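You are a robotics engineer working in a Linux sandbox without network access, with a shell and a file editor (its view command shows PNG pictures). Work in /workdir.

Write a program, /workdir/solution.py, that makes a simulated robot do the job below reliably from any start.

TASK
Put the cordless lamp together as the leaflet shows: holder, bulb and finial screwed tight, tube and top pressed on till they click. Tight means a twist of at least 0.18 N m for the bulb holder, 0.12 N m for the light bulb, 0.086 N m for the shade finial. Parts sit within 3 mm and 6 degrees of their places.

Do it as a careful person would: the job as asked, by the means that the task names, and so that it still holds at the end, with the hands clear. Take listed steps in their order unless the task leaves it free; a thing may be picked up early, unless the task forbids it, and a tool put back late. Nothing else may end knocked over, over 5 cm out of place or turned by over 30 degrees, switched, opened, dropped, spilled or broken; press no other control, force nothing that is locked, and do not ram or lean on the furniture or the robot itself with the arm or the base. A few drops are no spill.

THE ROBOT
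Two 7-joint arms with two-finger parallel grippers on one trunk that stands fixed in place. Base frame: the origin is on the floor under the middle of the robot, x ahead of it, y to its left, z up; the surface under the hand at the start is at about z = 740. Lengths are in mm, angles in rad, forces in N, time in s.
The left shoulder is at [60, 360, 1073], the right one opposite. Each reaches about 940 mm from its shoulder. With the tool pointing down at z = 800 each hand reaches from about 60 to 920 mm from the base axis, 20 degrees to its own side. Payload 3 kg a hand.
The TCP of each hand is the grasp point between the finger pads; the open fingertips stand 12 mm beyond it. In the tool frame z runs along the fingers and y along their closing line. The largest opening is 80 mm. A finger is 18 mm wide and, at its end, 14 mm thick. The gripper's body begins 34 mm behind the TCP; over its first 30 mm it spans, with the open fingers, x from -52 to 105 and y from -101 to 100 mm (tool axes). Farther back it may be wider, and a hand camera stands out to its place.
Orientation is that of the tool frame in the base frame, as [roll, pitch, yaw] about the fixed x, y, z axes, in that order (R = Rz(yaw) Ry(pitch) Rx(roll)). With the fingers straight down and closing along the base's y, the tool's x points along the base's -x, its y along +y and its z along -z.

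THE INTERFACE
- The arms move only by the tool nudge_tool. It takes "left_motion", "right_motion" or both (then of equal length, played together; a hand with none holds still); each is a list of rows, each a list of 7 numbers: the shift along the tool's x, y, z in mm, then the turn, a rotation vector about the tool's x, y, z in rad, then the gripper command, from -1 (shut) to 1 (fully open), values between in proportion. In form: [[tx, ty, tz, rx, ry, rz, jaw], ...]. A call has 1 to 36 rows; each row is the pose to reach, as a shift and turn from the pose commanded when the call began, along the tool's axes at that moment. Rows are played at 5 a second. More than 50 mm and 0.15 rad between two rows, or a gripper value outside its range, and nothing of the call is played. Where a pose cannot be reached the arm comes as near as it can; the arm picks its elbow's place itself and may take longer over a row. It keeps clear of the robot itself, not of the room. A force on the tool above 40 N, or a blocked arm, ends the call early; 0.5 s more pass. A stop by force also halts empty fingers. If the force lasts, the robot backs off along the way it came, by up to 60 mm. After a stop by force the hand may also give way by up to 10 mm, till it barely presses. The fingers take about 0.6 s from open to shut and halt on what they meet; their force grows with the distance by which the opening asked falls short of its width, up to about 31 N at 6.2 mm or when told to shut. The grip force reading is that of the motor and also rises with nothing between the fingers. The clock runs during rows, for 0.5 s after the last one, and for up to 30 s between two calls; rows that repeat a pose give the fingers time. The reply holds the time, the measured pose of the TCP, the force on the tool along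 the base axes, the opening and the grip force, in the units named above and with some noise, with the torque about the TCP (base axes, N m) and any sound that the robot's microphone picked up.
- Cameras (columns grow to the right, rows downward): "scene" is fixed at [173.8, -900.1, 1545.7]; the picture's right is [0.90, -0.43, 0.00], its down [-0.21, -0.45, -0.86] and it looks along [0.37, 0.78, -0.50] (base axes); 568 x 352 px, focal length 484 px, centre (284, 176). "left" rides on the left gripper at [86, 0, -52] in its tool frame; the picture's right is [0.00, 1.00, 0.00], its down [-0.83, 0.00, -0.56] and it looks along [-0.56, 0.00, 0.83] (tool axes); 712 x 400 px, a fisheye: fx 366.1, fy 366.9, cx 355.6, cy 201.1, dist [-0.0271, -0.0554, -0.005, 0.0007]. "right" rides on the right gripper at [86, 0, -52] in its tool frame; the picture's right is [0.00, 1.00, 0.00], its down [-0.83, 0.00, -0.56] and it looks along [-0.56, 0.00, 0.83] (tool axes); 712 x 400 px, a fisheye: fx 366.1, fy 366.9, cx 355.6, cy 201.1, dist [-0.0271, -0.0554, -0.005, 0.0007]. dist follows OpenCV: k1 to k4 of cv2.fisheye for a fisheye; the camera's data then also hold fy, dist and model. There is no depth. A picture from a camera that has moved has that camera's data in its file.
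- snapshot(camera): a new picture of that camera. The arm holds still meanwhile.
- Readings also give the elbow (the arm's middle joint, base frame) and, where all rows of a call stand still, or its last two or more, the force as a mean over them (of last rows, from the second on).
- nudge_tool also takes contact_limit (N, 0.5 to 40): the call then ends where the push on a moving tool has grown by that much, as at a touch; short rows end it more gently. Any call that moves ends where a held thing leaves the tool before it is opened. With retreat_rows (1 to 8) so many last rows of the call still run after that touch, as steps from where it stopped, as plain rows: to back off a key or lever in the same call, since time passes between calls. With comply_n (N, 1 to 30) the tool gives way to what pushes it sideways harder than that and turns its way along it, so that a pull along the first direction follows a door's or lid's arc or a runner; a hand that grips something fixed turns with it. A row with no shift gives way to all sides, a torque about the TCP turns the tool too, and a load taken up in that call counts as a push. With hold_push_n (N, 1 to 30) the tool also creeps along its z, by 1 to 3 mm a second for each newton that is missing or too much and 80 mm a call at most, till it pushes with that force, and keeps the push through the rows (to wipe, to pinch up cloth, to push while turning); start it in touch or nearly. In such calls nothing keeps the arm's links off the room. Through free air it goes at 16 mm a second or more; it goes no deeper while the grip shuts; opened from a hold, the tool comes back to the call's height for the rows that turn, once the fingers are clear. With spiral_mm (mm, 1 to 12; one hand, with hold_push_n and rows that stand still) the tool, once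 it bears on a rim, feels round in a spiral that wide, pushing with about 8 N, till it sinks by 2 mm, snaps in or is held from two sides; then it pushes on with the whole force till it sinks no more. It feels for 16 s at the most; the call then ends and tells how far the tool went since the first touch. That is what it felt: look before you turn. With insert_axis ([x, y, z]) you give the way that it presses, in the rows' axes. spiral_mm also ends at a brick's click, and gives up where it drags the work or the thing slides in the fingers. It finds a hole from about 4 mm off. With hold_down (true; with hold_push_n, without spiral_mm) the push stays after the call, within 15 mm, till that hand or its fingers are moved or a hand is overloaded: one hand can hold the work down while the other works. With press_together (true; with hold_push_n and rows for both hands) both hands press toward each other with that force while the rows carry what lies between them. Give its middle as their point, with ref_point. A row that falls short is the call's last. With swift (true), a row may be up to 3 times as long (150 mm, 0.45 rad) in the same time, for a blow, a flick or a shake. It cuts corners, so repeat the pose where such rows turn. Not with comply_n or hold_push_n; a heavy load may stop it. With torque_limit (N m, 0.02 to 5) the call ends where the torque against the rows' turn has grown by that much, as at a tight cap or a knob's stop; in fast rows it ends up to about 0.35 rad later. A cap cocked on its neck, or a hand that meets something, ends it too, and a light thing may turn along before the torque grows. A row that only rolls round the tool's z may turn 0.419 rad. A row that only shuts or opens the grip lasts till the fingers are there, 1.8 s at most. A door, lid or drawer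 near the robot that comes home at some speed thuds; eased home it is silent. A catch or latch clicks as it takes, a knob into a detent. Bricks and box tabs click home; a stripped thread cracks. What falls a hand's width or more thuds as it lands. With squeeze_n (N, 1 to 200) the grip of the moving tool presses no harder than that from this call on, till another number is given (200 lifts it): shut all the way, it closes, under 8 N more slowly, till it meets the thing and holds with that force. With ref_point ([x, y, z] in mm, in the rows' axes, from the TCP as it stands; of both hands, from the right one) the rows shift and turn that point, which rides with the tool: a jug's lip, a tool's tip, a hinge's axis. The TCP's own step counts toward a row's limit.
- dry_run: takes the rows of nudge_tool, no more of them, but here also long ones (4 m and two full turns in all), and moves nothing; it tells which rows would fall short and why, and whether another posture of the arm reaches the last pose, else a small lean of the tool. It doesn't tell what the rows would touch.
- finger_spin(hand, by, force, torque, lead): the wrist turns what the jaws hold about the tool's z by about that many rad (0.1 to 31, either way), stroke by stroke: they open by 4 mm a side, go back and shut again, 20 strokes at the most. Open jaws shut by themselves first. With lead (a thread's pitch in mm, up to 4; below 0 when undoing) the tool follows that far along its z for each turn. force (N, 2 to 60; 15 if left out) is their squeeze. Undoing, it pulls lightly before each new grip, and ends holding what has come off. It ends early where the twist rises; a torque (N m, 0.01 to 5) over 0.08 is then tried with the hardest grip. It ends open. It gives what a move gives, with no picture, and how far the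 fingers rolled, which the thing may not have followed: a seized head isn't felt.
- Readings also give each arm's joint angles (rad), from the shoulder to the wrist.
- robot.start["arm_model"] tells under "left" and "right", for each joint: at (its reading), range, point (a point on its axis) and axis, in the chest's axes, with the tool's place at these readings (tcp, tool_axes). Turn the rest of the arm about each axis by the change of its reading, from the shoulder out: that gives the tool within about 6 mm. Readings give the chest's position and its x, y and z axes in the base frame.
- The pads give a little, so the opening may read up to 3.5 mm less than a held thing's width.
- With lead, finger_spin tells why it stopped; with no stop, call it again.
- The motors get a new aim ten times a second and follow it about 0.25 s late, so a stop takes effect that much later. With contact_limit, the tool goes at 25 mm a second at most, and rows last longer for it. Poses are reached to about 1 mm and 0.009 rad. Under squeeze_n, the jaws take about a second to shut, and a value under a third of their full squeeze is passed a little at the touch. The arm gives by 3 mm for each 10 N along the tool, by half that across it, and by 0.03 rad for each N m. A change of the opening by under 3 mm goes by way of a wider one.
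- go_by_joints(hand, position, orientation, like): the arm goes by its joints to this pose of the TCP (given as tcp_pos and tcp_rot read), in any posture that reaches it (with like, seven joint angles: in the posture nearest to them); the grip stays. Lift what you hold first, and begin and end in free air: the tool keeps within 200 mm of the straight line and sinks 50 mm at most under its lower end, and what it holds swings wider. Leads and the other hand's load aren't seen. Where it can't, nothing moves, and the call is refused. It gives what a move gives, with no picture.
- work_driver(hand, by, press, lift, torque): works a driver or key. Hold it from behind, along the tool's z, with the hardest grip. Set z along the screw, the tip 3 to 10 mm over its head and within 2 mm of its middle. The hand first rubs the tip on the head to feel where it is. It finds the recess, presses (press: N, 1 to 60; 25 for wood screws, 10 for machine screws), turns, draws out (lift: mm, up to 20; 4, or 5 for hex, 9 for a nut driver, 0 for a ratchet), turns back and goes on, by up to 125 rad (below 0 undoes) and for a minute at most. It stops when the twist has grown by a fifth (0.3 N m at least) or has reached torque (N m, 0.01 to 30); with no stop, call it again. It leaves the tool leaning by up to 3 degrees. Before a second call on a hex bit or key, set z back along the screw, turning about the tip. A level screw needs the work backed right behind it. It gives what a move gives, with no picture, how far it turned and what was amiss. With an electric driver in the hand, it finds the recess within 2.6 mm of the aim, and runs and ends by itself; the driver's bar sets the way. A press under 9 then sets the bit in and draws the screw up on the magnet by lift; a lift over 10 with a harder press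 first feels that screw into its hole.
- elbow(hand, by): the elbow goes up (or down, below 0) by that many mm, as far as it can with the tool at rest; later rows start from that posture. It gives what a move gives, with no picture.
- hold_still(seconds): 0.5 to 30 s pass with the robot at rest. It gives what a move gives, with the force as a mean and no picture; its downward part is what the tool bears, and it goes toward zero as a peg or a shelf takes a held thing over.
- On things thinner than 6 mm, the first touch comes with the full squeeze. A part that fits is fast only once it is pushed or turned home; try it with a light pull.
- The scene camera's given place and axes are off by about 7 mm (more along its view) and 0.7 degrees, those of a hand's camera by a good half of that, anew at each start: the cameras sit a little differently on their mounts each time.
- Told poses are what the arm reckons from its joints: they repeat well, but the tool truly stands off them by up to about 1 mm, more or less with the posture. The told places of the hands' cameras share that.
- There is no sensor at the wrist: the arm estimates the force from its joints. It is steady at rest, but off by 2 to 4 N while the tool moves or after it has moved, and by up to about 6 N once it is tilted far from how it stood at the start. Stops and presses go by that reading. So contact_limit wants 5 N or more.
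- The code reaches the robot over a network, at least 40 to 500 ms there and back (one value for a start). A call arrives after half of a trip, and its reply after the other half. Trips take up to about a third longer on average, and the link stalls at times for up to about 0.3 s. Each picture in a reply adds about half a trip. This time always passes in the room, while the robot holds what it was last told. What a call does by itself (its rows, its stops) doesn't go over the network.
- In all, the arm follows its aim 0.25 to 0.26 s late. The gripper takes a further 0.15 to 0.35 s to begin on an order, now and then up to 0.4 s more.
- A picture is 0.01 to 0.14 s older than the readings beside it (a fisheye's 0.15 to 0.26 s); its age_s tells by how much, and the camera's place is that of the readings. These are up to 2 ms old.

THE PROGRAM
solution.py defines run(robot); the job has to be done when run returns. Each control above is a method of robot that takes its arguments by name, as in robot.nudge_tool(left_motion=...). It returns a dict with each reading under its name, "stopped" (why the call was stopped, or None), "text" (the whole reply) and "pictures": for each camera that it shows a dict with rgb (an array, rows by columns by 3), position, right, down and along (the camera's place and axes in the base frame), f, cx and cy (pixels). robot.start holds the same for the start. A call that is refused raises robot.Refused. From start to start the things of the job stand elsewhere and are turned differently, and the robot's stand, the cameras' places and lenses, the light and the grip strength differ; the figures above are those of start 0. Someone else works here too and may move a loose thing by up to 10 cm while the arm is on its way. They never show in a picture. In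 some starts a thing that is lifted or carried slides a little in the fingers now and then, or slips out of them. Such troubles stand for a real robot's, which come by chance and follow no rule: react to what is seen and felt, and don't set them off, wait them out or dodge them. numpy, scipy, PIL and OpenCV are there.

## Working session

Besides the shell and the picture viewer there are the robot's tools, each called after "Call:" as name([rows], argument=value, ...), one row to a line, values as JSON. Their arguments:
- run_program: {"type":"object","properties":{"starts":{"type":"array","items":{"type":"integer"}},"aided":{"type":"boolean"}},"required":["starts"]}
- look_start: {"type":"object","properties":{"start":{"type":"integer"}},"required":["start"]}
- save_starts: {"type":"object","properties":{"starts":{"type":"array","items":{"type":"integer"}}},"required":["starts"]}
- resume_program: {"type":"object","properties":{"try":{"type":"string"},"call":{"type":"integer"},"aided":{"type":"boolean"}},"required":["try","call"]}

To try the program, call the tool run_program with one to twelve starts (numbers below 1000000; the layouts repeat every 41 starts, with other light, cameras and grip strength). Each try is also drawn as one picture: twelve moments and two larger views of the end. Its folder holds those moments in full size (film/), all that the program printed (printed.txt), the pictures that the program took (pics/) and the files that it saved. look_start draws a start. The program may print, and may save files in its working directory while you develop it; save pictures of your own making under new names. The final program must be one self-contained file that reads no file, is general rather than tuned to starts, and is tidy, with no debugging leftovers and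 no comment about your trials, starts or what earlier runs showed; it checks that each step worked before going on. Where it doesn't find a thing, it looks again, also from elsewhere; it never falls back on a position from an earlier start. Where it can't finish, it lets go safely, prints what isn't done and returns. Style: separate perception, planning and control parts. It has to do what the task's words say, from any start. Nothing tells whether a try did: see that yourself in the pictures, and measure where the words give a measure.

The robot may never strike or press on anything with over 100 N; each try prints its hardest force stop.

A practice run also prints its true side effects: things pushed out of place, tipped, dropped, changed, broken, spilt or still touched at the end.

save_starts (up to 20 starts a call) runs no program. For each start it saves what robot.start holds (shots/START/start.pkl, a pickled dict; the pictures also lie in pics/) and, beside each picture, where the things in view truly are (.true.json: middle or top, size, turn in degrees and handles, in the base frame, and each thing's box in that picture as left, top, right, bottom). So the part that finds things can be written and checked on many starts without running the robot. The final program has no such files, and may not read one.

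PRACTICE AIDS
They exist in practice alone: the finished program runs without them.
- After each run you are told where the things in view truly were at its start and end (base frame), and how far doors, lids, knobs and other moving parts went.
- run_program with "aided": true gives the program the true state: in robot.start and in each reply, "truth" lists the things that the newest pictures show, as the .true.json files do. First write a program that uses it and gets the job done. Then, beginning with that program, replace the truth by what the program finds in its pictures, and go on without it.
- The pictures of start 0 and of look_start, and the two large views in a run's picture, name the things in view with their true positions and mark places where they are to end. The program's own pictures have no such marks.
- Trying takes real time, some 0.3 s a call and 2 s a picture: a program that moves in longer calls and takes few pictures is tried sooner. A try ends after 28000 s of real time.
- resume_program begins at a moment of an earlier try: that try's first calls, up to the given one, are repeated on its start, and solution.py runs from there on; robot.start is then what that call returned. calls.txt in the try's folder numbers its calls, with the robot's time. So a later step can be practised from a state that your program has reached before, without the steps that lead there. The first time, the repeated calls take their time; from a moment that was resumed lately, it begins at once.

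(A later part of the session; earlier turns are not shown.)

```bash
cd /workdir && cat src/c_find.py
```

```text
# ---- finding parts on the table ------------------------------------------------------

SURE = 0.33         # the least score at which a part counts as seen
CELL = 4.0
CORNER = np.array([200.0, -760.0])
GRID = np.stack(np.meshgrid(CORNER[0] + CELL * np.arange(230), CORNER[1] + CELL * np.arange(410), indexing="ij"), -1)


def grid_at(height):
    return np.dstack([GRID, np.full(GRID.shape[:2], TABLE + height)])


def colour_map(pictures, colour, height):
    """For each cell of the grid, the share of the pictures that show that colour at that height."""
    votes, views = 0.0, 0.3
    for picture in pictures:
        pixels = picture.pixels(grid_at(height))
        seen = sample(picture.usable, pixels)
        votes, views = votes + seen * picture.likeness(colour, sample(picture.colour, pixels)), views + seen
    return votes / views


def likely_places(pictures, colour, height, radius):
    """The places where most pictures show a patch of that colour and size at that height."""
    shares = colour_map(pictures, colour, height)
    response = ndimage.gaussian_filter(shares, 0.7 * radius / CELL) - ndimage.gaussian_filter(shares, 1.4 * radius / CELL)
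    peaks = (response == ndimage.maximum_filter(response, 5)) & (response > 0.03)
    return GRID[peaks][np.argsort(-response[peaks])[:6]]


def quality(trace):
    return trace.support() * (0.5 + 0.5 * trace.stands_out())


def best_views(part, pose, pictures, count=4):
    """The nearest pictures that have most of the part in their frame."""
    points = pose.base + surface_points(part.profile)[::7] @ frame_about(pose.axis)
    framing = [picture for picture in pictures if sample(picture.usable, picture.pixels(points)[None]).mean() > 0.6]
    return sorted(framing, key=lambda picture: np.linalg.norm(picture.eye - pose.base))[:count]


def shifted(pose):
    return lambda step: Pose(pose.base + [step[0], step[1], 0.0], pose.axis)


@dataclass
class Find:
    """A part at a pose, and how well the pictures bear that out."""
    part: Part
    pose: Pose
    score: float = 0.0

    @property
    def xy(self):
        return self.pose.at(self.part.middle)[:2]


def fitted(pictures, part, pose_of, spans):
    """The best fit over the nearest views; the worst of three or more is let off, as things hide each other."""
    first = pose_of(np.zeros(len(spans)))
    result = fit(best_views(part, first, pictures), part, pose_of, spans)
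    if result is None:
        return Find(part, first)
    scores = sorted(map(quality, result[1]))
    return Find(part, pose_of(result[0]), float(np.mean(scores[len(scores) > 2:])) * (0.85 if len(scores) == 1 else 1.0))


def roughly_placed(part, pictures):
    """Where a part stands, as far as cameras that are not yet calibrated agree on it."""
    finds = []
    for xy in likely_places(pictures, *part.mark):
        views = [fitted([picture], part, shifted(standing(xy)), [14, 14]) for picture in best_views(part, standing(xy), pictures)]
        views = sorted(views, key=lambda find: -find.score)[:3]
        if len(views) > 1:
            middle = np.median([find.xy for find in views], axis=0)
            agreeing = [find.score * ramp(np.linalg.norm(find.xy - middle), 16.0, 8.0) for find in views]
            finds.append(Find(part, standing(middle), float(np.mean(agreeing))))
    return max(finds, key=lambda find: find.score, default=None)


def find_standing(parts, pictures):
    """Shares out the things that stand on the table among the parts, so that the whole fits best."""
    finds = [fitted(pictures, part, shifted(standing(xy)), [11, 11])
             for part in parts for xy in likely_places(pictures, *part.mark)]
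    finds = sorted((find for find in finds if find.score > SURE), key=lambda find: -find.score)
    places, best = [], {}
    for find in finds:
        near = [i for i, other in enumerate(places) if overlap(find, other.part, other.xy)] or [len(places)]
        if near[0] == len(places):
            places.append(find)
        best.setdefault((near[0], parts.index(find.part)), find)
    scores = np.zeros((len(places), len(parts)))
    for pair, find in best.items():
        scores[pair] = find.score
    return [best[pair] for pair in zip(*optimize.linear_sum_assignment(scores, maximize=True)) if pair in best]


def overlap(find, part, xy):
    return np.linalg.norm(find.xy - xy) < 0.6 * (find.part.radius + part.radius)


def find_anyhow(part, pictures, others):
    """Looks for one part, standing or fallen, away from the others (pairs of a part and its place)."""
    def free(xy):
        return not any(overlap(Find(part, standing(xy)), *other) for other in others)

    def turning(xy, heading, lean):
        return lambda step: resting(part, xy + step[:2], heading + step[2], lean)

    finds = [fitted(pictures, part, shifted(standing(xy)), [11, 11])
             for xy in filter(free, likely_places(pictures, *part.mark))]
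    colour = "bright" if part.colour == "white" else part.colour
    for lean in np.radians(part.leans):
        places = likely_places(pictures, colour, part.rest_height(lean), max(part.radius, part.height / 3))
        for xy in list(filter(free, places))[:3]:
            if lean > 3:
                finds.append(fitted(pictures, part, shifted(resting(part, xy, 0.0, lean)), [11, 11]))
            else:
                finds += [fitted(pictures, part, turning(xy, heading, lean), [9, 9, 0.3])
                          for heading in np.arange(12) * np.pi / 6]
    finds = [find for find in finds if find.score > SURE and free(find.xy)]
    return max(finds, key=lambda find: find.score + 0.02 * (find.pose.lean == 0), default=None)


# ---- the lamp, and a part in the hand ------------------------------------------------

def find_lamp(count, pictures, near=None):
    """Where the lamp with so many parts stands; searched near a place, or else everywhere."""
    lamp, best, place = lamp_with(count), 0.3, None
    for xy in likely_places(pictures, *lamp.mark)[:3] if near is None else [near]:
        result = fit(best_views(lamp, standing(xy), pictures), lamp, shifted(standing(xy)), [10, 10])
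        support = np.mean([trace.support() for trace in result[1]]) if result else 0.0
        if support > best:
            best, place = support, xy + result[0]
    return place


def height_on_lamp(part, lamp_xy, pictures):
    """The height of a part's underside on the lamp, or None if it is not seen there."""
    def lifted(height):
        return lambda step: standing(lamp_xy + step[:2], height + step[2])

    finds = [fitted(pictures, part, lifted(height), [1.5, 1.5, 7]) for height in (part.seat, part.seat + 9)]
    best = max(finds, key=lambda find: find.score)
    return best.pose.base[2] - TABLE if best.score > 0.25 else None


def depth_in_hand(picture, part, base, axis):
    """How much farther along the fingers a held part seems to be than at base (in the tool's axes)."""
    def slid(step):
        return Pose(picture.tcp + picture.tool_axes @ (base + step[0] * UP), picture.tool_axes @ axis)

    result = fit([picture], part, slid, [8])
    return result[0][0] if result else 0.0


# ---- everything else in the room -----------------------------------------------------

def clutter_posts(pictures, known):
    """Upright posts (x, y, radius, top) round whatever is neither table nor a known part with its pose."""
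    levels = np.array([0, 12, 25, 45, 70, 100, 150])
    clear, blocked = np.zeros((len(levels), *GRID.shape[:2]), bool), np.zeros(GRID.shape[:2], bool)
    for picture in pictures:
        telling = picture.usable.copy()
        for part, pose in known:
            for solid in part.solids:
                points = pose.base + surface_points(solid + [6, 0]) @ frame_about(pose.axis)
                cv2.fillPoly(telling, [cv2.convexHull(picture.pixels(points).astype(np.int32))], 0)
        table = cv2.medianBlur((picture.likeness("table") > 0.4).astype(np.uint8), 5) * telling
        blocked |= sample(telling - table, picture.pixels(grid_at(0))) > 0
        clear |= [sample(table, picture.pixels(grid_at(level))) > 0 for level in levels]
    taken = ndimage.binary_opening(blocked & ~clear[0], iterations=2)
    taken[:np.argmax(clear[0].mean(axis=1) > 0.4) + 20] = False        # the floor before the table's edge
    tops = np.where(clear.any(axis=0), levels[clear.argmax(axis=0)], 200) * taken
    tops = ndimage.maximum_filter(ndimage.median_filter(tops, 5), 3)
    tops[ndimage.grey_opening(tops, 25) == 200] = 600                  # walls
    paper = taken & (ndimage.gaussian_filter(colour_map(pictures, "paper", 0), 6) > 0.2)
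    paper |= ndimage.binary_closing(paper, np.ones((35, 5)))
    taken |= paper
    tops = np.where(paper, 10 + 1.5 * CELL * np.cumsum(paper, axis=0), tops)      # a leaflet leans back
    border = taken & ~ndimage.binary_erosion(taken, iterations=2, border_value=1)
    sparse = [(np.indices(taken.shape) % step == 0).all(axis=0) for step in (2, 4)]
    chosen = (border & sparse[0]) | (taken & sparse[1] & (tops < 600))
    return np.column_stack([GRID[chosen], np.full(chosen.sum(), CELL), TABLE + tops[chosen]])


# ---- calibration ---------------------------------------------------------------------

def note_sightings(part, pose, pictures, landmark, span):
    """Keeps the bearings of a standing part for the calibration of the cameras."""
    for picture in best_views(part, pose, pictures, len(pictures)):
        result = fit([picture], part, shifted(pose), [span, span])
        if result and result[1][0].share > 0.7 and quality(result[1][0]) > 0.42:
            trace = result[1][0]
            height = trace.points[:, 2].mean() - TABLE
            bearing = unit(picture.in_camera(np.r_[trace.pose.base[:2], TABLE + height]))
            picture.lens.sightings.append((landmark, trace.pose.base[:2], height, picture.told, bearing))


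def calibrate(lenses):
    """Finds the cameras' errors on their mounts from things that were seen from several places."""
    starts = {landmark: xy for lens in lenses for landmark, xy, *_ in lens.sightings}
    number = {landmark: i for i, landmark in enumerate(starts)}
    spread = np.array([3.5, 3.5, 3.5, 0.005, 0.005, 0.005])
    tables = []
    for lens in lenses:
        rows = [(number[landmark], height, *told, bearing) for landmark, _, height, told, bearing in lens.sightings]
        tables.append([np.array(column) for column in zip(*rows)])

    def misfit(values):
        mounts, places = values[:6 * len(lenses)].reshape(-1, 6), values[6 * len(lenses):].reshape(-1, 2)
        errors = [mounts.ravel()]
        for mount, table in zip(mounts * spread, tables):
            if table:
                index, height, position, axes, bearing = table
                seen = np.einsum("nij,nj->ni", axes, np.column_stack([places[index], TABLE + height]) - position)
                seen = (seen - mount[:3]) @ turned(mount[3:]).T
                distance = np.linalg.norm(seen, axis=1, keepdims=True)
                errors.append(((seen - distance * bearing) / np.hypot(0.5, 0.0015 * distance)).ravel())
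        return np.concatenate(errors)

    first = np.concatenate([lens.mount / spread for lens in lenses] + list(starts.values()))
    values = optimize.least_squares(misfit, first, loss="soft_l1", f_scale=1.5).x
    for lens, mount in zip(lenses, values[:6 * len(lenses)].reshape(-1, 6)):
        lens.mount = mount * spread
    return dict(zip(starts, values[6 * len(lenses):].reshape(-1, 2)))


def calibrate_on_table(pictures, lenses):
    """A first calibration, on the parts that are not easily taken for each other."""
    for part in (FOOT, VASE, RING, BEAD, HOLDER, BULB, TUBE, FINIAL):
        find = roughly_placed(part, pictures)
        if find and find.score > SURE:
            note_sightings(part, find.pose, pictures, part, 12)
    calibrate(lenses)
    for lens in lenses:
        lens.sightings.clear()
```

```bash
cd /workdir && cat src/d_plan.py
```

```text
# ======================================================================================
# Planning
# ======================================================================================

DOWN = np.diag([-1.0, 1.0, -1.0])
FINGERTIP = 12.0                    # how far the fingers stand beyond the TCP
PALM = 34.0                         # how far the gripper's body begins behind it
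LONGEST_STRETCH = 714.0             # from shoulder to wrist
LAST_JOINT = (-3.65, 2.08)
FOREARM = [(0, -72), (0, 0), (0, 72), (80, -60), (80, 0), (80, 60), (160, -25), (160, 25), (240, 0), (320, 0)]


def swing(yaw, tilt):
    """A tilt about the fingers' closing line, then a yaw about the vertical."""
    (cy, ct), (sy, st) = np.cos([yaw, tilt]), np.sin([yaw, tilt])
    return np.array([[cy * ct, -sy, cy * st], [sy * ct, cy, sy * st], [-st, 0.0, ct]])


@dataclass
class Stance:
    """A pose of a hand whose closing line is level. The yaw is not wrapped: it tells how the wrist is wound."""
    point: np.ndarray
    yaw: float = 0.0
    tilt: float = 0.0

    @property
    def axes(self):
        return swing(self.yaw, self.tilt) @ DOWN

    def raised(self, by):
        return Stance(self.point + by * UP, self.yaw, self.tilt)

    def at_height(self, z):
        return self.raised(z - self.point[2])

    def toward(self, other, share):
        return Stance(*(a + share * (b - a) for a, b in zip(vars(self).values(), vars(other).values())))


@functools.cache
def hand_balls(opening):
    """Balls (x, y, z, radius) in the tool's axes that fill the hand, the two fingertips first."""
    balls = [(0, side * (opening / 2 + y), z, r) for y, z, r in ((7, 3, 9), (9, -12, 11), (17, -26, 12)) for side in (-1, 1)]
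    balls += [(x, y, -PALM - 5, 5) for x in (-47, -20, 7, 32) for y in np.linspace(-96, 96, 9)]
    balls += [(x, y, -PALM - 5, 5) for x in (55, 78, 100) for y in (-25, 0, 25)]
    balls += [(-5, y, -75, 38) for y in (-63, -21, 21, 63)] + [(80, 0, -68, 30), (0, 0, -130, 50), (0, 0, -200, 55)]
    return np.array(balls, float)


class Limb:
    """The geometry of one arm."""

    def __init__(self, side, shoulder):
        self.side, self.shoulder = side, shoulder
        self.winding = 1.0 if side == "left" else -1.0

    def bearing(self, point):
        return float(np.arctan2(point[1] - self.shoulder[1], point[0] - self.shoulder[0]))

    def wrist(self, stance):
        along = stance.axes[:, 2]
        flange = stance.point - 207 * along
        back = self.shoulder - flange
        return flange + 88 * unit(back - (back @ along) * along)

    def stretch(self, stance):
        return float(np.linalg.norm(self.wrist(stance) - self.shoulder))

    def drawn_in(self, stance):
        """The stance, brought nearer to the shoulder as far as it is out of reach."""
        inward = unit((self.shoulder - stance.point) * [1, 1, 0])
        while self.stretch(stance) > LONGEST_STRETCH:
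            stance = Stance(stance.point + 2 * inward, stance.yaw, stance.tilt)
        return stance

    def yaws(self, point, first=None, step=np.pi / 12):
        """The yaws that the wrist allows at a point, in steps from the first."""
        bearing = self.bearing(point)
        yaws = (bearing if first is None else first) + step * np.arange(-20, 21)
        wound = self.winding * (yaws - bearing)
        return yaws[(wound > LAST_JOINT[0] + 0.4) & (wound < LAST_JOINT[1] - 0.4)]

    def balls(self, stance, opening):
        """Balls in the base frame that fill the hand, the wrist and the forearm."""
        hand = hand_balls(opening)
        wrist = self.wrist(stance)
        back = unit(self.shoulder - wrist)
        rise = 0.5 * np.arccos(min(1.0, np.linalg.norm(self.shoulder - wrist) / 720))
        forearm = np.cos(rise) * back + np.sin(rise) * unit(UP - back[2] * back)
        across = unit(np.cross(forearm, stance.axes[:, 2]))
        arm = [(*(wrist + length * forearm + aside * across), 56) for length, aside in FOREARM]
        return np.vstack([np.column_stack([stance.point + hand[:, :3] @ stance.axes.T, hand[:, 3]]), arm])

    def cost(self, stance, opening, posts):
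        """How awkward a stance is and how near it comes to things; infinite where it cannot be taken."""
        stretch = self.stretch(stance)
        balls = self.balls(stance, opening)
        over_table = balls[2:, 2] - balls[2:, 3] - TABLE
        if stretch > LONGEST_STRETCH or over_table.min() < 2:
            return np.inf
        aside = np.hypot(balls[:, :1] - posts[:, 0], balls[:, 1:2] - posts[:, 1]) - posts[:, 2]
        above = balls[:, 2:3] - posts[:, 3]
        gaps = np.hypot(np.maximum(aside, 0), np.maximum(above, 0)) + np.minimum(np.maximum(aside, above), 0)
        gaps = gaps.min(axis=1, initial=np.inf) - balls[:, 3]
        crowding = np.sum((np.maximum(14 - gaps, 0) / 7) ** 2) + 0.5 * ramp(gaps.min(), 35, 10)
        wound = stance.yaw - self.bearing(stance.point)
        return crowding + 0.2 * wound ** 2 + 4 * stance.tilt ** 2 + 1.5 * ramp(stretch, 670, LONGEST_STRETCH) ** 2


@dataclass
class Hold:
    """A part in a hand: its underside in the tool's axes, and the hand's tilt at which it is upright."""
    part: Part
    base: np.ndarray
    slant: float

    @property
    def axis(self):
        return DOWN @ swing(0.0, -self.slant) @ UP

    @property
    def opening(self):
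        return min(80.0, round(self.part.width) + 24.0)

    def stance(self, xy, height, yaw, tilt=None):
        """The hand's stance with the part's middle over xy and its lowest point at a height over the table."""
        stance = Stance(np.zeros(3), yaw, self.slant if tilt is None else tilt)
        middle = [*xy, TABLE + height + self.part.rest_height(stance.tilt - self.slant)]
        stance.point = middle - stance.axes @ (self.base + self.part.middle * self.axis)
        return stance


def grasp_of(part, pose, yaw, tilt):
    """The stance in which a hand takes a part, with palm and fingertips clear, and the hold that comes of it."""
    stance = Stance(pose.at(part.grip), yaw, tilt)
    slant = tilt - pose.lean * (1 if np.cos(yaw - pose.heading) > 0 else -1)
    stance.point = stance.point - max(0.0, part.extent(part.grip, slant) - PALM + 2.5) * stance.axes[:, 2]
    lowest = TABLE + (part.grip - FINGERTIP if pose.lean == 0 else 2.0)
    stance.point[2] = max(stance.point[2], lowest + FINGERTIP * np.cos(tilt) + 9 * abs(np.sin(tilt)))
    return stance, Hold(part, stance.axes.T @ (pose.base - stance.point), slant)


def posts_of(part, pose):
    if pose.lean == 0:
        return [(*pose.base[:2], solid[:, 0].max(), pose.base[2] + solid[:, 1].max()) for solid in part.solids]
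    middle = pose.at(part.middle)
    return [(*middle[:2], max(part.radius, 0.6 * part.height), middle[2] + part.extent(part.middle, pose.lean))]


@dataclass
class Scene:
    """What is believed to be on the table."""
    lamp: np.ndarray = None
    count: int = 0                                  # of the parts that are on the lamp
    loose: dict = field(default_factory=dict)       # the poses of the others
    clutter: np.ndarray = field(default_factory=lambda: np.zeros((0, 4)))

    def things(self, without=()):
        """The known things with their poses; FOOT stands for the lamp."""
        lamp = [] if FOOT in without else [(lamp_with(self.count), standing(self.lamp))]
        return lamp + [(part, pose) for part, pose in self.loose.items() if part not in without]

    def posts(self, near, without=(), within=300.0):
        posts = np.vstack([self.clutter, *(posts_of(*thing) for thing in self.things(without))])
        return posts[np.linalg.norm(posts[:, :2] - near[:2], axis=1) - posts[:, 2] < within]

    def skyline(self):
        if self.lamp is None:
            return TABLE + FOOT.height
        return max(post[3] for thing in self.things() for post in posts_of(*thing))

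    def later(self, count):
        """The scene as it will be when so many parts are on the lamp."""
        return replace(self, count=count, loose={part: self.loose[part] for part in ORDER[count:] if part in self.loose})

    def pose_of(self, part):
        return standing(self.lamp) if part is FOOT else self.loose[part]


@dataclass
class Plan:
    """Take a part, and bring it over the lamp or to a free spot on the table."""
    cost: float
    limb: Limb
    grasp: Stance
    hold: Hold
    spot: np.ndarray        # None for the lamp
    yaw: float
    tilt: float


class Planner:
    UPRIGHT_TILTS = np.radians([0, -8, 8, -16, 16, -23, 23, -30, 30])
    ANY_TILTS = np.radians(np.arange(-60, 61, 4))
    SPOTS = np.array(list(itertools.product(np.arange(420.0, 761, 20), np.arange(-360.0, 361, 20))))
    DETOUR = 3.0        # the cost of setting a part down on the way

    def __init__(self, limbs):
        self.limbs = limbs

    def grasps(self, scene, part):
        """For each arm, tilt and way round, the best grasp: (cost, limb, stance, hold)."""
        pose = scene.pose_of(part)
        posts = scene.posts(pose.base, without=(part,))
        found = {}
        for limb in self.limbs:
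            lying = 0 < pose.lean < 3
            yaws = limb.yaws(pose.base, pose.heading, np.pi) if lying else limb.yaws(pose.base)
            for yaw, tilt in itertools.product(yaws, self.UPRIGHT_TILTS if pose.lean == 0 else self.ANY_TILTS):
                stance, hold = grasp_of(part, pose, yaw, tilt)
                cost = limb.cost(stance, hold.opening, posts)
                key = limb, tilt, round(hold.slant, 2), yaw if lying else None
                if cost < found.get(key, [np.inf])[0]:
                    found[key] = cost, limb, stance, hold
        return sorted(found.values(), key=lambda grasp: grasp[0])

    def mounting(self, scene, limb, hold):
        """The best yaw in which an arm puts a held part on the lamp: (cost, yaw)."""
        part, options = hold.part, [(np.inf, 0.0)]
        if abs(hold.slant) <= (0.01 if part.fixing != "loose" else 0.45):
            posts = scene.posts(scene.lamp, without=(part, FOOT))
            for yaw in limb.yaws(scene.lamp):
                above = hold.stance(scene.lamp, lamp_with(scene.count).height + 5, yaw)
                if limb.stretch(above) < LONGEST_STRETCH:
                    options.append((limb.cost(hold.stance(scene.lamp, part.lands, yaw), hold.opening, posts), yaw))
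        return min(options)

    def mounting_plans(self, scene, part):
        if scene.pose_of(part).lean > 0:
            return []
        plans = []
        for cost, limb, stance, hold in self.grasps(scene, part):
            more, yaw = self.mounting(scene, limb, hold)
            plans.append(Plan(cost + more, limb, stance, hold, None, yaw, hold.slant))
        return sorted((plan for plan in plans if plan.cost < np.inf), key=lambda plan: plan.cost)

    def free_spot(self, scene, part, limb):
        """A roomy place in easy reach of this arm, and of one that reaches the lamp well."""
        lamp_limb = min(self.limbs, key=lambda other: np.linalg.norm(scene.lamp - other.shoulder[:2]))
        if np.linalg.norm(scene.lamp - limb.shoulder[:2]) < 745:
            lamp_limb = limb
        posts = scene.posts(scene.lamp, without=(part,), within=np.inf)
        room = (np.linalg.norm(self.SPOTS[:, None] - posts[:, :2], axis=2) - posts[:, 2]).min(axis=1)
        far = np.max([np.linalg.norm(self.SPOTS - arm.shoulder[:2], axis=1) for arm in (limb, lamp_limb)], axis=0)
        from_lamp = np.linalg.norm(self.SPOTS - scene.lamp, axis=1)
        cost = (8 * ramp(room - part.radius, 110, 0) ** 2 + 10 * ramp(far, 680, 800) ** 2 + 10 * ramp(from_lamp, 260, 100) ** 2
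                + ramp(self.SPOTS[:, 0], 500, 400) ** 2 + np.linalg.norm(self.SPOTS - scene.pose_of(part).base[:2], axis=1) / 600)
        return self.SPOTS[np.argmin(cost)]

    def setting_down(self, scene, limb, hold, spot):
        """The ways to set a held part down, as nearly upright as can be: (cost, yaw, tilt), the best first."""
        part = hold.part
        posts = scene.posts(spot, without=(part,))
        topples = np.arctan2(part.profile[0, 0], part.middle)
        tilts = [hold.slant] if abs(hold.slant) < 0.55 else sorted(self.ANY_TILTS, key=lambda tilt: abs(tilt - hold.slant))
        options = []
        for tilt in tilts:
            if len(options) > 40:
                break
            for yaw in limb.yaws(spot, step=np.pi / 6):
                stance = hold.stance(spot, 0.0, yaw, tilt)
                cost = limb.cost(stance, hold.opening, posts) + 12 * ((tilt - hold.slant) / topples) ** 2
                if cost < np.inf and stance.point[2] > TABLE + FINGERTIP * np.cos(tilt) + 9 * abs(np.sin(tilt)):
                    options.append((cost, yaw, tilt))
        return sorted(options)

    def shifting_plans(self, scene, part, spot=None):
        """Plans that set a part down upright on a free spot."""
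        spots = {limb: self.free_spot(scene, part, limb) if spot is None else spot for limb in self.limbs}
        grasps = self.grasps(scene, part)
        if scene.pose_of(part).lean > 0:
            grasps = sorted(grasps, key=lambda grasp: grasp[0] + 12 * abs(grasp[3].slant))
        plans = [Plan(cost + more + self.DETOUR, limb, stance, hold, spots[limb], yaw, tilt)
                 for cost, limb, stance, hold in grasps[:10]
                 for more, yaw, tilt in self.setting_down(scene, limb, hold, spots[limb])[:4]]
        return sorted(plans, key=lambda plan: plan.cost)

    def crowding(self, scene, part):
        """The cost of the best grasp of a part."""
        return min((grasp[0] for grasp in self.grasps(scene, part)), default=np.inf)

    def crowded_by(self, scene, part):
        """A neighbour that is better shifted before a part is taken, if there is one."""
        cost = self.crowding(scene, part)
        for other, pose in scene.loose.items() if cost > 2 * self.DETOUR else ():
            if other is not part and np.linalg.norm(pose.base - scene.loose[part].base) < 260 + other.radius:
                cleared = replace(scene, loose={p: scene.loose[p] for p in scene.loose if p is not other})
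                if self.crowding(cleared, part) + self.DETOUR < cost and self.crowding(scene, other) < cost:
                    return other
        return None

    def in_the_way(self, scene, part):
        """A part that is better shifted first: it crowds this one, or the growing lamp would crowd it."""
        for other, pose in scene.loose.items():
            if other is not part and np.linalg.norm(pose.base[:2] - scene.lamp) < 300:
                cost = self.crowding(scene.later(ORDER.index(other)), other)
                if cost > 2 * self.DETOUR:
                    now, soon = self.crowding(scene, other), self.crowding(scene.later(scene.count + 1), other)
                    if now + self.DETOUR < cost and now + 0.5 < soon:
                        return self.crowded_by(scene, other) or other
        return self.crowded_by(scene, part)

    def plans(self, scene, part):
        """The ways to bring a part onto the lamp or a step nearer to it, the best first."""
        upright = grasp_of(part, standing(scene.lamp), 0.0, 0.0)[1]
        later = min(self.DETOUR, *(self.mounting(scene, limb, upright)[0] for limb in self.limbs))
        shifts = [replace(plan, cost=plan.cost + later) for plan in self.shifting_plans(scene, part)]
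        return sorted(self.mounting_plans(scene, part) + shifts, key=lambda plan: plan.cost)

    def foot_place(self, scene):
        """Where the foot must go so that an arm can screw on its highest part, or None if it may stay."""
        def stretch(xy):
            return min(limb.stretch(Stance(np.array([*xy, TABLE + FINIAL.brink + FINIAL.grip + 5]))) for limb in self.limbs)

        if stretch(scene.lamp) < LONGEST_STRETCH - 12:
            return None
        posts = scene.posts(scene.lamp, without=(FOOT,))

        def cost(xy):
            room = np.min(np.linalg.norm(posts[:, :2] - xy, axis=1) - posts[:, 2], initial=200.0) - FOOT.radius
            return ramp(stretch(xy), LONGEST_STRETCH - 30, LONGEST_STRETCH) ** 2 + 0.7 * ramp(room, 40, 0) ** 2

        return min((scene.lamp + step * way[:2] for way in CIRCLE for step in (25, 40)), key=cost)

    def views_round(self, scene, limb, xy, count):
        """Stances from which an arm's camera sees a place closely, from sides as far apart as is safe."""
        posts, bearing = scene.posts(xy), limb.bearing(xy)

        def view(turn):
            yaw = bearing + turn
            return limb.drawn_in(Stance(np.array([xy[0] - 64 * np.cos(yaw), xy[1] - 64 * np.sin(yaw), scene.skyline() + 45]), yaw))

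        return [view(min((wish, wish / 2, 0.0), key=lambda turn: limb.cost(view(turn), 80.0, posts) + 3 * abs(turn - wish)))
                for wish in np.linspace(-0.9, 0.9, count)]

    def way(self, scene, limb, start, goal, hold=None):
        """Stances that lead from start to goal: straight up, across over everything, and straight down."""
        def hangs(stance):
            balls = limb.balls(stance, 80.0)
            lowest = np.min(balls[:, 2] - balls[:, 3])
            if hold:
                middle = stance.point + stance.axes @ (hold.base + hold.part.middle * hold.axis)
                lowest = min(lowest, middle[2] - hold.part.rest_height(stance.tilt - hold.slant))
            return stance.point[2] - lowest

        height = scene.skyline() + 25 + max(hangs(start.toward(goal, share)) for share in (0.0, 0.5, 1.0))
        return [limb.drawn_in(end.at_height(max(height, end.point[2]))) for end in (start, goal)] + [goal]
```

```bash
cd /workdir && cat src/e_control.py; cat dev/hooks.py dev/build.py
```

```text
# ======================================================================================
# Control
# ======================================================================================

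class Setback(Exception):
    """A step has not worked, and can be tried again."""


class Slipped(Setback):
    """The part has left the fingers."""


class Stuck(Exception):
    """The job cannot be finished."""


class Arm(Limb):
    """Moves one hand, and takes pictures with its camera."""

    def __init__(self, robot, side):
        start = robot.start
        shoulder = np.array(start["chest position"]) + start["arm_model"][side]["point"][0] @ np.array(start["chest axes"])
        super().__init__(side, shoulder)
        self.robot, self.jaw, self.hold = robot, 1.0, None
        self.read(start)
        self.aim = self.point, self.axes
        self.lens = Lens(start["pictures"][side], self.point, self.axes)
        self.home = Stance(np.array([400.0, 0.92 * shoulder[1], TABLE + 320]))

    def read(self, reply):
        self.point = np.array(reply[f"{self.side}_tcp_pos"], float)
        self.axes = Rotation.from_euler("xyz", reply[f"{self.side}_tcp_rot"]).as_matrix()
        self.force = np.array(reply[f"{self.side}_force"], float)
        self.width = reply[f"{self.side}_gripper_width"]
        self.last_joint = reply[f"{self.side}_joint angles"][6]
        self.stopped, self.told = reply["stopped"], reply["text"]

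    @property
    def stance(self):
        """Where the hand was last told to be."""
        point, axes = self.aim
        wound = self.bearing(point) + self.winding * self.last_joint
        yaw = wound + wrapped(np.arctan2(-axes[0, 1], axes[1, 1]) - wound)
        return Stance(point, yaw, float(np.arctan2(axes[2, 0], -axes[2, 2])))

    def rows_to(self, stances):
        point, axes = self.aim
        return [[*map(float, (stance.point - point) @ axes), *map(float, Rotation.from_matrix(axes.T @ stance.axes).as_rotvec()), self.jaw]
                for stance in stances]

    def steps(self, stances, stride, turn):
        """The way through the stances, cut into steps no longer than these."""
        steps = []
        for start, end in itertools.pairwise([self.stance, *stances]):
            count = max(np.linalg.norm(end.point - start.point) / stride, np.hypot(end.yaw - start.yaw, end.tilt - start.tilt) / turn)
            steps += [start.toward(end, share) for share in np.linspace(0, 1, int(count) + 2)[1:]]
        return steps

    def can_follow(self, stances):
        """Asks the robot, without moving, whether the arm gets through these stances."""
        reply = self.robot.dry_run(**{f"{self.side}_motion": self.rows_to(self.steps(stances, 1000.0, 1.2))})
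        return "short" not in reply["text"]

    def play(self, steps, **options):
        self.read(self.robot.nudge_tool(**{f"{self.side}_motion": self.rows_to(steps)}, **options))
        goal = steps[-1]
        astray = np.linalg.norm(self.point - goal.point)
        share = 1.0 if self.stopped or astray > 4 or "hold_push_n" in options else 0.4
        self.aim = (goal.point + share * (self.point - goal.point),
                    goal.axes @ turned(share * Rotation.from_matrix(goal.axes.T @ self.axes).as_rotvec()))
        if self.hold and self.width < self.hold.part.width / 2:
            raise Slipped(f"the {self.hold.part.name} has slipped out")
        return astray

    def go(self, *stances, stride=45.0):
        """Through free air."""
        steps = self.steps(stances, stride, 0.135)
        for first in range(0, len(steps), 21):
            astray = self.play(steps[first:first + 21] + steps[-1:] * (first + 21 >= len(steps)))
            if self.stopped or astray > 12:
                raise Setback(f"the {self.side} arm did not get through")

    def settle(self, stance):
        """Takes a stance that is near, as exactly as the arm can."""
        for _ in range(3):
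            self.go(stance)
            if np.linalg.norm((self.point - stance.point)[:2]) < 0.45:
                return

    def lower(self, stance, stride, limit=6.0):
        """Down to a stance, or until the hand meets something; tells whether it got there."""
        for _ in range(4):
            before = self.point[2]
            self.play(self.steps([stance], stride, 0.1)[:36], contact_limit=limit)
            if self.point[2] < stance.point[2] + 1.2:
                return True
            if self.stopped and (self.force[2] > limit / 2 or self.point[2] > before - 1):
                break
        return False

    def push(self, newtons, **options):
        """Presses straight down with that force."""
        self.play([self.stance] * 6, hold_push_n=newtons, **options)

    def fingers(self, opening):
        """Opens the fingers that wide, or shuts them for 0."""
        self.jaw, self.hold = opening / 40 - 1.0, None
        self.play([self.stance])

    def spin(self, by, torque, lead):
        """Turns what lies between the fingers; gives how far, and whether the twist was reached."""
        self.hold = None
        reply = self.robot.finger_spin(hand=self.side, by=by, force=20, torque=torque, lead=lead)
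        self.read(reply)
        self.aim, self.jaw = (self.point, self.axes), self.width / 40 - 1.0
        return abs(float(reply["fingers rolled"])), "rose to the torque" in (self.stopped or "")

    def look(self):
        return Picture(self.robot.snapshot(camera=self.side)["pictures"][self.side], self.lens, self.width)

    @property
    def underside(self):
        """The height over the table of the held part's underside."""
        return (self.point + self.axes @ self.hold.base)[2] - TABLE


# x, y, yaw and tilt of the hands, the angles in degrees; the second round is for what the first has missed
SURVEYS = (
    {"left": [(400, 300, 0, 5), (640, 130, 65, 0), (640, 330, -65, 0), (640, 280, 5, -10), (520, 150, 0, 0)],
     "right": [(400, -300, 0, 5), (640, -330, 65, 0), (640, -30, -65, 0), (640, -230, 0, -12), (520, -30, 0, 0)]},
    {"left": [(380, 120, 0, 12), (520, 330, -40, 0), (740, 200, 75, 0), (740, 300, -80, 0), (540, 60, 50, 0)],
     "right": [(380, -120, 0, 12), (520, -380, 35, 0), (740, -300, 80, 0), (720, -120, -75, 0), (520, -100, -50, 0)]},
)


class Job:
    """Puts the lamp together, part by part, and checks each."""

    def __init__(self, robot):
        self.arms = [Arm(robot, side) for side in SIDES]
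        self.planner = Planner(self.arms)
        self.scene = Scene()
        self.lamp_for = {}          # the lamp's place as each arm has measured it
        self.landmarks = {}         # for each thing that has not been touched since, its name in the calibration

    def assemble(self):
        self.take_stock()
        self.with_retries(self.bring_foot_in_reach)
        for part in ORDER:
            self.with_retries(self.install, part)

    def with_retries(self, step, *arguments):
        trouble = None
        for _ in range(14):
            try:
                if step(*arguments):
                    return
            except Setback as setback:
                trouble = setback
        raise Stuck(trouble or "no way to go on was found")

    # ---- moving about ----

    def travel(self, arm, goal):
        for other in self.arms:
            if other is not arm:
                self.park(other)
        arm.go(*self.planner.way(self.scene, arm, arm.stance, goal, arm.hold))

    def park(self, arm):
        if np.linalg.norm(arm.point - arm.home.point) > 10:
            arm.go(*self.planner.way(self.scene, arm, arm.stance, arm.home, arm.hold))

    def withdraw(self, arm):
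        """Straight up, clear of everything, with the fingers wide open."""
        here = arm.stance
        arm.go(here.raised(15), self.planner.way(self.scene, arm, here, here.raised(15))[1], stride=25.0)
        arm.fingers(80)

    # ---- looking ----

    def survey(self, stations):
        pictures = []
        for arm in self.arms:
            for x, y, yaw, tilt in stations[arm.side]:
                self.travel(arm, Stance(np.array([x, y, arm.home.point[2]]), *np.radians([yaw, tilt])))
                pictures.append(arm.look())
        return pictures

    def look_round(self, arm, xy, count):
        pictures = []
        for stance in self.planner.views_round(self.scene, arm, xy, count):
            self.travel(arm, stance)
            pictures.append(arm.look())
        return pictures

    def learn_from(self, part, pose, pictures):
        note_sightings(part, pose, pictures, self.landmarks.setdefault(part, object()), 6)

    def recalibrate(self):
        calibrate([arm.lens for arm in self.arms])

    def take_stock(self):
        """Finds the foot, the parts and the clutter, and calibrates the cameras on them."""
        pictures, found = [], {}
        for stations in SURVEYS:
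            pictures += self.survey(stations)
            calibrate_on_table(pictures, [arm.lens for arm in self.arms])
            found = {find.part: find.pose for find in find_standing((FOOT, *ORDER), pictures)}
            if len(found) > len(ORDER):
                break
        if FOOT not in found:
            raise Stuck("the lamp foot was not found")
        for part, pose in found.items():
            self.learn_from(part, pose, pictures)
        self.recalibrate()
        self.scene.clutter = clutter_posts(pictures, found.items())
        self.scene.lamp, self.scene.loose = found.pop(FOOT).base[:2], found

    def nearest_arm(self, xy):
        return min(self.arms, key=lambda arm: np.linalg.norm(arm.shoulder[:2] - xy))

    def search(self, part, near=None):
        """Looks for a part that is not where it was: round that place first, then everywhere."""
        self.scene.loose.pop(part, None)
        self.landmarks.pop(part, None)
        others = [(other, pose.at(other.middle)[:2] if other in ORDER else pose.base[:2]) for other, pose in self.scene.things()]
        find = None if near is None else find_anyhow(part, self.look_round(self.nearest_arm(near), near, 3), others)
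        for stations in SURVEYS:
            if not find:
                find = find_anyhow(part, self.survey(stations), others)
        if find and find.pose.lean > 0 and (near is None or np.linalg.norm(find.xy - near) > 60):
            find = find_anyhow(part, self.look_round(self.nearest_arm(find.xy), find.xy, 3), others) or find
        if find:
            self.scene.loose[part] = find.pose

    def inspect_lamp(self, arm, count):
        """Measures the place of the lamp, which has so many parts by now; gives the pictures."""
        for attempt in range(3):
            pictures = self.look_round(arm, self.scene.lamp, 2 if arm in self.lamp_for else 3)
            place = find_lamp(count, pictures, self.scene.lamp)
            if place is not None:
                break
            self.landmarks.pop(FOOT, None)
            self.lamp_for.clear()
            place = find_lamp(count, pictures if attempt == 0 else self.survey(SURVEYS[attempt - 1]))
            self.scene.lamp = self.scene.lamp if place is None else place
        else:
            raise Stuck("the lamp is not seen")
        if count == 0:
            self.learn_from(FOOT, standing(place), pictures)
            self.recalibrate()
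            place = place + fit(pictures, FOOT, shifted(standing(place)), [3, 3])[0]
        if np.linalg.norm(place - self.lamp_for.get(arm, place)) > 1.5:
            self.lamp_for.clear()
        self.scene.lamp = self.lamp_for[arm] = (place + self.lamp_for.get(arm, place)) / 2
        return pictures

    # ---- taking a part and setting it down ----

    def feasible(self, plans):
        """The first of the plans that its arm can follow."""
        for plan in plans[:30]:
            arm, hold = plan.limb, plan.hold
            if plan.spot is None:
                goal = hold.stance(self.scene.lamp, hold.part.lands, plan.yaw)
            else:
                goal = hold.stance(plan.spot, 0.0, plan.yaw, plan.tilt)
            if (arm.can_follow(self.planner.way(self.scene, arm, arm.stance, plan.grasp)
                               + self.planner.way(self.scene, arm, plan.grasp, goal, hold))):
                return plan
        raise Stuck("no arm can take the part")

    def sighted(self, arm, part, pose, span):
        """The pose of a part in a new picture; searches for the part if it is no longer there."""
        picture = arm.look()
        find = fitted([picture], part, shifted(pose), [span, span])
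        if find.score < 0.22:
            self.withdraw(arm)
            self.search(part, pose.at(part.middle)[:2])
            raise Setback(f"the {part.name} was not where it had been")
        if pose.lean == 0:
            self.learn_from(part, find.pose, [picture])
            self.recalibrate()
            find = fitted([picture], part, shifted(find.pose), [3, 3])
        return find.pose

    def take(self, plan):
        """Grips a part; gives the depth in the hand at which it is then seen."""
        arm, part, scene = plan.limb, plan.hold.part, self.scene
        pose = scene.pose_of(part)
        hover = pose.at(part.middle)[2] + part.extent(part.middle, pose.lean) + 30
        self.travel(arm, arm.drawn_in(plan.grasp.at_height(hover + 70)))
        if part is not FOOT:
            pose = self.sighted(arm, part, pose, 12)
            arm.go(arm.drawn_in(grasp_of(part, pose, plan.grasp.yaw, plan.grasp.tilt)[0].at_height(hover)))
            pose = scene.loose[part] = self.sighted(arm, part, pose, 5)
        stance, hold = grasp_of(part, pose, plan.grasp.yaw, plan.grasp.tilt)
        self.landmarks.pop(part, None)
        arm.jaw = hold.opening / 40 - 1.0
        arm.settle(stance.at_height(hover - 10))
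        if arm.lower(stance, 6.0, limit=8.0):
            arm.fingers(0)
            if abs(arm.width - part.width) < 5:
                hold.base = (pose.base - arm.point) @ arm.axes * [1, 0, 1]
                arm.hold = hold
                return depth_in_hand(arm.look(), part, hold.base, hold.axis)
            arm.fingers(hold.opening)
        self.withdraw(arm)
        if part is not FOOT:
            self.search(part, pose.at(part.middle)[:2])
        raise Setback(f"the {part.name} could not be gripped")

    def set_down(self, arm, spot, yaw, tilt):
        hold = arm.hold
        self.travel(arm, hold.stance(spot, 40.0, yaw, tilt))
        if arm.lower(hold.stance(spot, 10.0, yaw, tilt), 5.0, limit=8.0):
            arm.lower(hold.stance(spot, -1.5, yaw, tilt), 1.0, limit=5.0)
        arm.fingers(min(80.0, hold.opening))
        self.withdraw(arm)
        if hold.part is FOOT:
            self.scene.lamp = spot
            self.lamp_for.clear()
        elif abs(tilt - hold.slant) > 0.1:
            self.search(hold.part, spot)
        else:
            self.scene.loose[hold.part] = standing(spot)

    def put_aside(self, arm):
        """Sets the held part down again, to take it anew."""
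        spot = self.planner.free_spot(self.scene, arm.hold.part, arm)
        self.set_down(arm, spot, *self.planner.setting_down(self.scene, arm, arm.hold, spot)[0][1:])

    def carry_out(self, plan):
        """Takes a part and sets it down or mounts it; tells whether it is on the lamp."""
        arm, part = plan.limb, plan.hold.part
        if plan.spot is None and arm not in self.lamp_for:
            self.inspect_lamp(arm, self.scene.count)
        depth = self.take(plan)
        try:
            if plan.spot is None:
                self.mount(arm, plan.yaw, depth)
            else:
                self.set_down(arm, plan.spot, plan.yaw, plan.tilt)
        except Slipped:
            place = arm.point[:2]
            arm.fingers(80)
            self.withdraw(arm)
            if part is not FOOT:
                self.search(part, place)
            raise
        except Setback:
            if arm.hold:
                self.put_aside(arm)
            raise
        return plan.spot is None

    def bring_foot_in_reach(self):
        place = self.planner.foot_place(self.scene)
        if place is None:
            return True
        blocking = [part for part, pose in self.scene.loose.items()
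                    if np.linalg.norm(pose.base[:2] - place) < FOOT.radius + part.radius + 12]
        if blocking:
            return self.carry_out(self.feasible(self.planner.shifting_plans(self.scene, blocking[0])))
        self.inspect_lamp(self.nearest_arm(self.scene.lamp), 0)
        self.carry_out(self.feasible(self.planner.shifting_plans(self.scene, FOOT, place)))
        return True

    # ---- mounting ----

    def install(self, part):
        """One step toward having a part on the lamp; tells whether it sits there and is fast."""
        scene = self.scene
        if part not in scene.loose:
            arm = self.nearest_arm(scene.lamp)
            height = height_on_lamp(part, scene.lamp, self.inspect_lamp(arm, scene.count))
            if height is not None:
                return self.finish_on_lamp(arm, part, height)
            self.search(part)
            if part not in scene.loose:
                raise Stuck(f"the {part.name} was not found")
        other = self.planner.in_the_way(scene, part)
        plan = self.feasible(self.planner.shifting_plans(scene, other) if other else self.planner.plans(scene, part))
        return self.carry_out(plan) and self.confirm(plan.limb, part, self.fasten(plan.limb, part))

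    def mount(self, arm, yaw, depth):
        """Lowers the held part onto the lamp until it is in its hole or over its pin."""
        hold, part, xy = arm.hold, arm.hold.part, self.lamp_for[arm]
        above = hold.stance(xy, lamp_with(self.scene.count).height + 8, yaw)
        self.travel(arm, arm.drawn_in(above))
        if part.fixing != "loose" and abs(depth_in_hand(arm.look(), part, hold.base, hold.axis) - depth) > 1.8:
            raise Setback(f"the {part.name} has slid in the fingers")
        arm.settle(above)
        entered = part.brink - min(8.0, 0.6 * (part.brink - part.lands))
        home = hold.stance(xy, part.lands - (0 if part.lands > part.seat and part.fixing == "loose" else 3), yaw)
        if arm.lower(hold.stance(xy, part.brink + 7, yaw), 5.0, limit=8.0):
            arm.lower(home, 1.5)
        if entered < arm.underside < part.brink + 10:
            arm.push(8, spiral_mm=4, insert_axis=list(map(float, -UP @ arm.axes)))
            if part.lands + 3 < arm.underside < entered:
                arm.lower(replace(home, point=np.r_[arm.point[:2], home.point[2]]), 1.5)
        if arm.underside > entered:
            self.lamp_for.clear()
            raise Setback(f"the {part.name} did not go on")
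        del self.scene.loose[part]

    def fasten(self, arm, part):
        """Screws or presses home the part between the fingers and lets go; tells whether it was felt to be fast."""
        if part.fixing == "screw":
            fast = self.screw(arm, part)
        else:
            fast = part.fixing == "loose" or self.press(arm)
        arm.fingers(min(80.0, part.width + 24))
        self.scene.count += 1
        try:
            self.withdraw(arm)
        finally:
            self.scene.count -= 1
        return fast

    def screw(self, arm, part):
        left = 2 * np.pi * ((part.lands - part.seat) / part.pitch + 3)
        while left > 0:
            rolled, tight = arm.spin(min(left, 4 * np.pi), 1.25 * part.tight, part.pitch)
            if tight:
                arm.spin(1.0, 1.6 * part.tight, part.pitch)
                return True
            left -= max(rolled, 2.0)
        return False

    def press(self, arm):
        for newtons in (14, 22, 30):
            if "snap" in arm.told:
                return True
            arm.push(newtons)
        return "snap" in arm.told

    def confirm(self, arm, part, fast):
        """Looks whether a part sits at its height, and if so counts it as done."""
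        grown = self.scene.later(self.scene.count + 1)
        before, self.scene = self.scene, grown
        try:
            height = height_on_lamp(part, grown.lamp, self.inspect_lamp(arm, grown.count))
        finally:
            before.lamp, self.scene = grown.lamp, before
        if fast and height is not None and abs(height - part.seat) < 3:
            self.scene.count += 1
            return True
        raise Setback(f"the {part.name} does not sit fast in its place")

    def finish_on_lamp(self, arm, part, height):
        raise Stuck(f"the {part.name} does not sit")

    def let_go(self):
        for arm in self.arms:
            self.park(arm)


def run(robot):
    job = Job(robot)
    try:
        job.assemble()
        print("The lamp is together.")
    except (Stuck, Setback, robot.Refused) as trouble:
        print(f"Not done: {', '.join(part.name for part in ORDER[job.scene.count:])} ({trouble}).")
    job.let_go()


# ---------------- development instrumentation (not part of the solution) ----------------
import pickle as _pickle, time as _time, traceback as _tb, builtins as _b
np.set_printoptions(precision=1,suppress=True,linewidth=200)
_F=open('out.txt','w'); _LOG=[]; _STATE={}; _TRUTH={}; _DEPTH=[0]; _N=[0]
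def _p(*a): _b.print('%6.1f #%d'%(_STATE.get('clock',0),_N[0]),' '*_DEPTH[0]*2,*a,file=_F,flush=True)
def _s(x):
    if isinstance(x,Part): return x.name
    if isinstance(x,Limb): return x.side
    if isinstance(x,Stance): return '<%s y%.0f t%.0f>'%(x.point,np.degrees(x.yaw),np.degrees(x.tilt))
    if isinstance(x,Pose): return '<%s lean %.0f head %.0f>'%(x.base,np.degrees(x.lean),np.degrees(x.heading))
    if isinstance(x,Find): return '%s %s %.2f'%(x.part.name,_s(x.pose),x.score)
    if isinstance(x,Plan): return 'plan(%s %s c%.1f %s -> %s y%.0f t%.0f)'%(x.hold.part.name,x.limb.side,x.cost,_s(x.grasp),x.spot,np.degrees(x.yaw),np.degrees(x.tilt))
    if isinstance(x,(list,tuple)): return '[%d]'%len(x) if len(x)>3 or any(isinstance(i,(Picture,Plan)) for i in x) else '('+','.join(map(_s,x))+')'
    if isinstance(x,float): return '%.2f'%x
    if isinstance(x,(Picture,Job,Scene,dict)) or callable(x): return ''
    return str(x)
def _t(part):
    t=_TRUTH.get(part.name); return t and 'TRUTH %s z%s tilt%s'%(t['centre'][:2],t['foot_top_z'],t['tilt'])
def _wrap(owner,name,enter=True):
    f=owner[name] if isinstance(owner,dict) else getattr(owner,name)
    def g(*a,**k):
        args=' '.join(filter(None,map(_s,a)))
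        if enter: _p('>',name,args); _DEPTH[0]+=1
        try: r=f(*a,**k)
        except Exception as e:
            _p('!',name,type(e).__name__,e); raise
        finally: _DEPTH[0]-=enter
        parts=[x for x in a if isinstance(x,Part)] or ([FOOT] if 'lamp' in name else [])
        if r is not None or not enter: _p('=',name,'' if enter else args,'->',_s(r),(_t(parts[0]) or '') if parts else '')
        return r
    if isinstance(owner,dict): owner[name]=g
    else: setattr(owner,name,g)
for _n in ('install','carry_out','search','inspect_lamp','sighted','take','set_down','put_aside','mount','fasten','confirm','finish_on_lamp','survey','bring_foot_in_reach'): _wrap(Job,_n)
for _n in ('find_anyhow','find_lamp','height_on_lamp','depth_in_hand'): _wrap(globals(),_n,False)
class _Spy:
    def __init__(s,robot):
        s._r=robot; s.start=robot.start; s.Refused=robot.Refused; s._note(robot.start)
        for c,p in robot.start['pictures'].items(): _LOG.append(dict(p,tag='start',side=c,state=dict(_STATE),truth=robot.start.get('truth'),call=0))
    def _note(s,r):
        _STATE.update({k:v for k,v in r.items() if k not in('pictures','truth','arm_model')})
        for t in r.get('truth') or []: _TRUTH[t['name']]=t
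    def __getattr__(s,name):
        def call(**k):
            _N[0]+=1
            try: r=getattr(s._r,name)(**k)
            except s.Refused as e: _p('REFUSED',name,e); raise
            s._note(r)
            extra=[l[:150] for l in r['text'].split('\n') if not l.startswith(('clock','left_','right_','chest','stops so far','left joints','right joints','stopped in row','taken'))]
            if name=='snapshot':
                fr=[f.name for f in _tb.extract_stack() if f.name in('survey','sighted','take','mount','search','inspect_lamp')]
                _LOG.append(dict(r['pictures'][k['camera']],tag=' '.join(fr),side=k['camera'],state=dict(_STATE),truth=r.get('truth'),call=_N[0]))
            elif name=='dry_run': _p('.dry',r['text'][:400].replace('\n',' | '))
            else:
                h=k.get('hand') or ('left' if 'left_motion' in k else 'right'); o={a:b for a,b in k.items() if 'motion' not in a and a not in('hand','insert_axis')}
                _p('.',h[0],name if name!='nudge_tool' else len(k[h+'_motion']),o or '',np.array(r[h+'_tcp_pos']),'F',r[h+'_force'],'w',r[h+'_gripper_width'],r[h+'_grasp_force'],'STOP:'+r['stopped'][:70] if r['stopped'] else '',extra or '')
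            return r
        return call
_run=run
def run(robot):
    try: _run(_Spy(robot))
    except Exception: _p(_tb.format_exc()); raise
    finally: _pickle.dump(_LOG,open('log.pkl','wb'))
import sys,glob
src=''.join(open(f).read() for f in sorted(glob.glob('/workdir/src/[a-z]_*.py')))
for extra in sys.argv[1:]: src+=open('/workdir/dev/%s.py'%extra).read()
compile(src,'solution.py','exec'); open('/workdir/solution.py','w').write(src); print(len(src.split('\n')),'lines')
```

```bash
cd /workdir && ls runs/; grep -l "hold_push\|push" runs/*/out.txt runs/*/printed.txt 2>/dev/null; grep -n -i -A4 "hold_push" runs/009*/calls.txt | cut -c1-260 | head -60
```

```text
002_start13
003_start13
004_start13
005_start13
006_start13
007_start13
008_start13
009_start13
010_start13
011_start0
011_start1
011_start2
011_start3
011_start4
011_start5
011_start6
011_start7
011_start8
011_start9
012_start10
012_start11
012_start12
012_start14
012_start15
012_start16
012_start17
012_start18
012_start19
012_start41
012_start42
012_start43
013_start13
runs/007_start13/printed.txt
runs/009_start13/printed.txt
runs/010_start13/printed.txt
```

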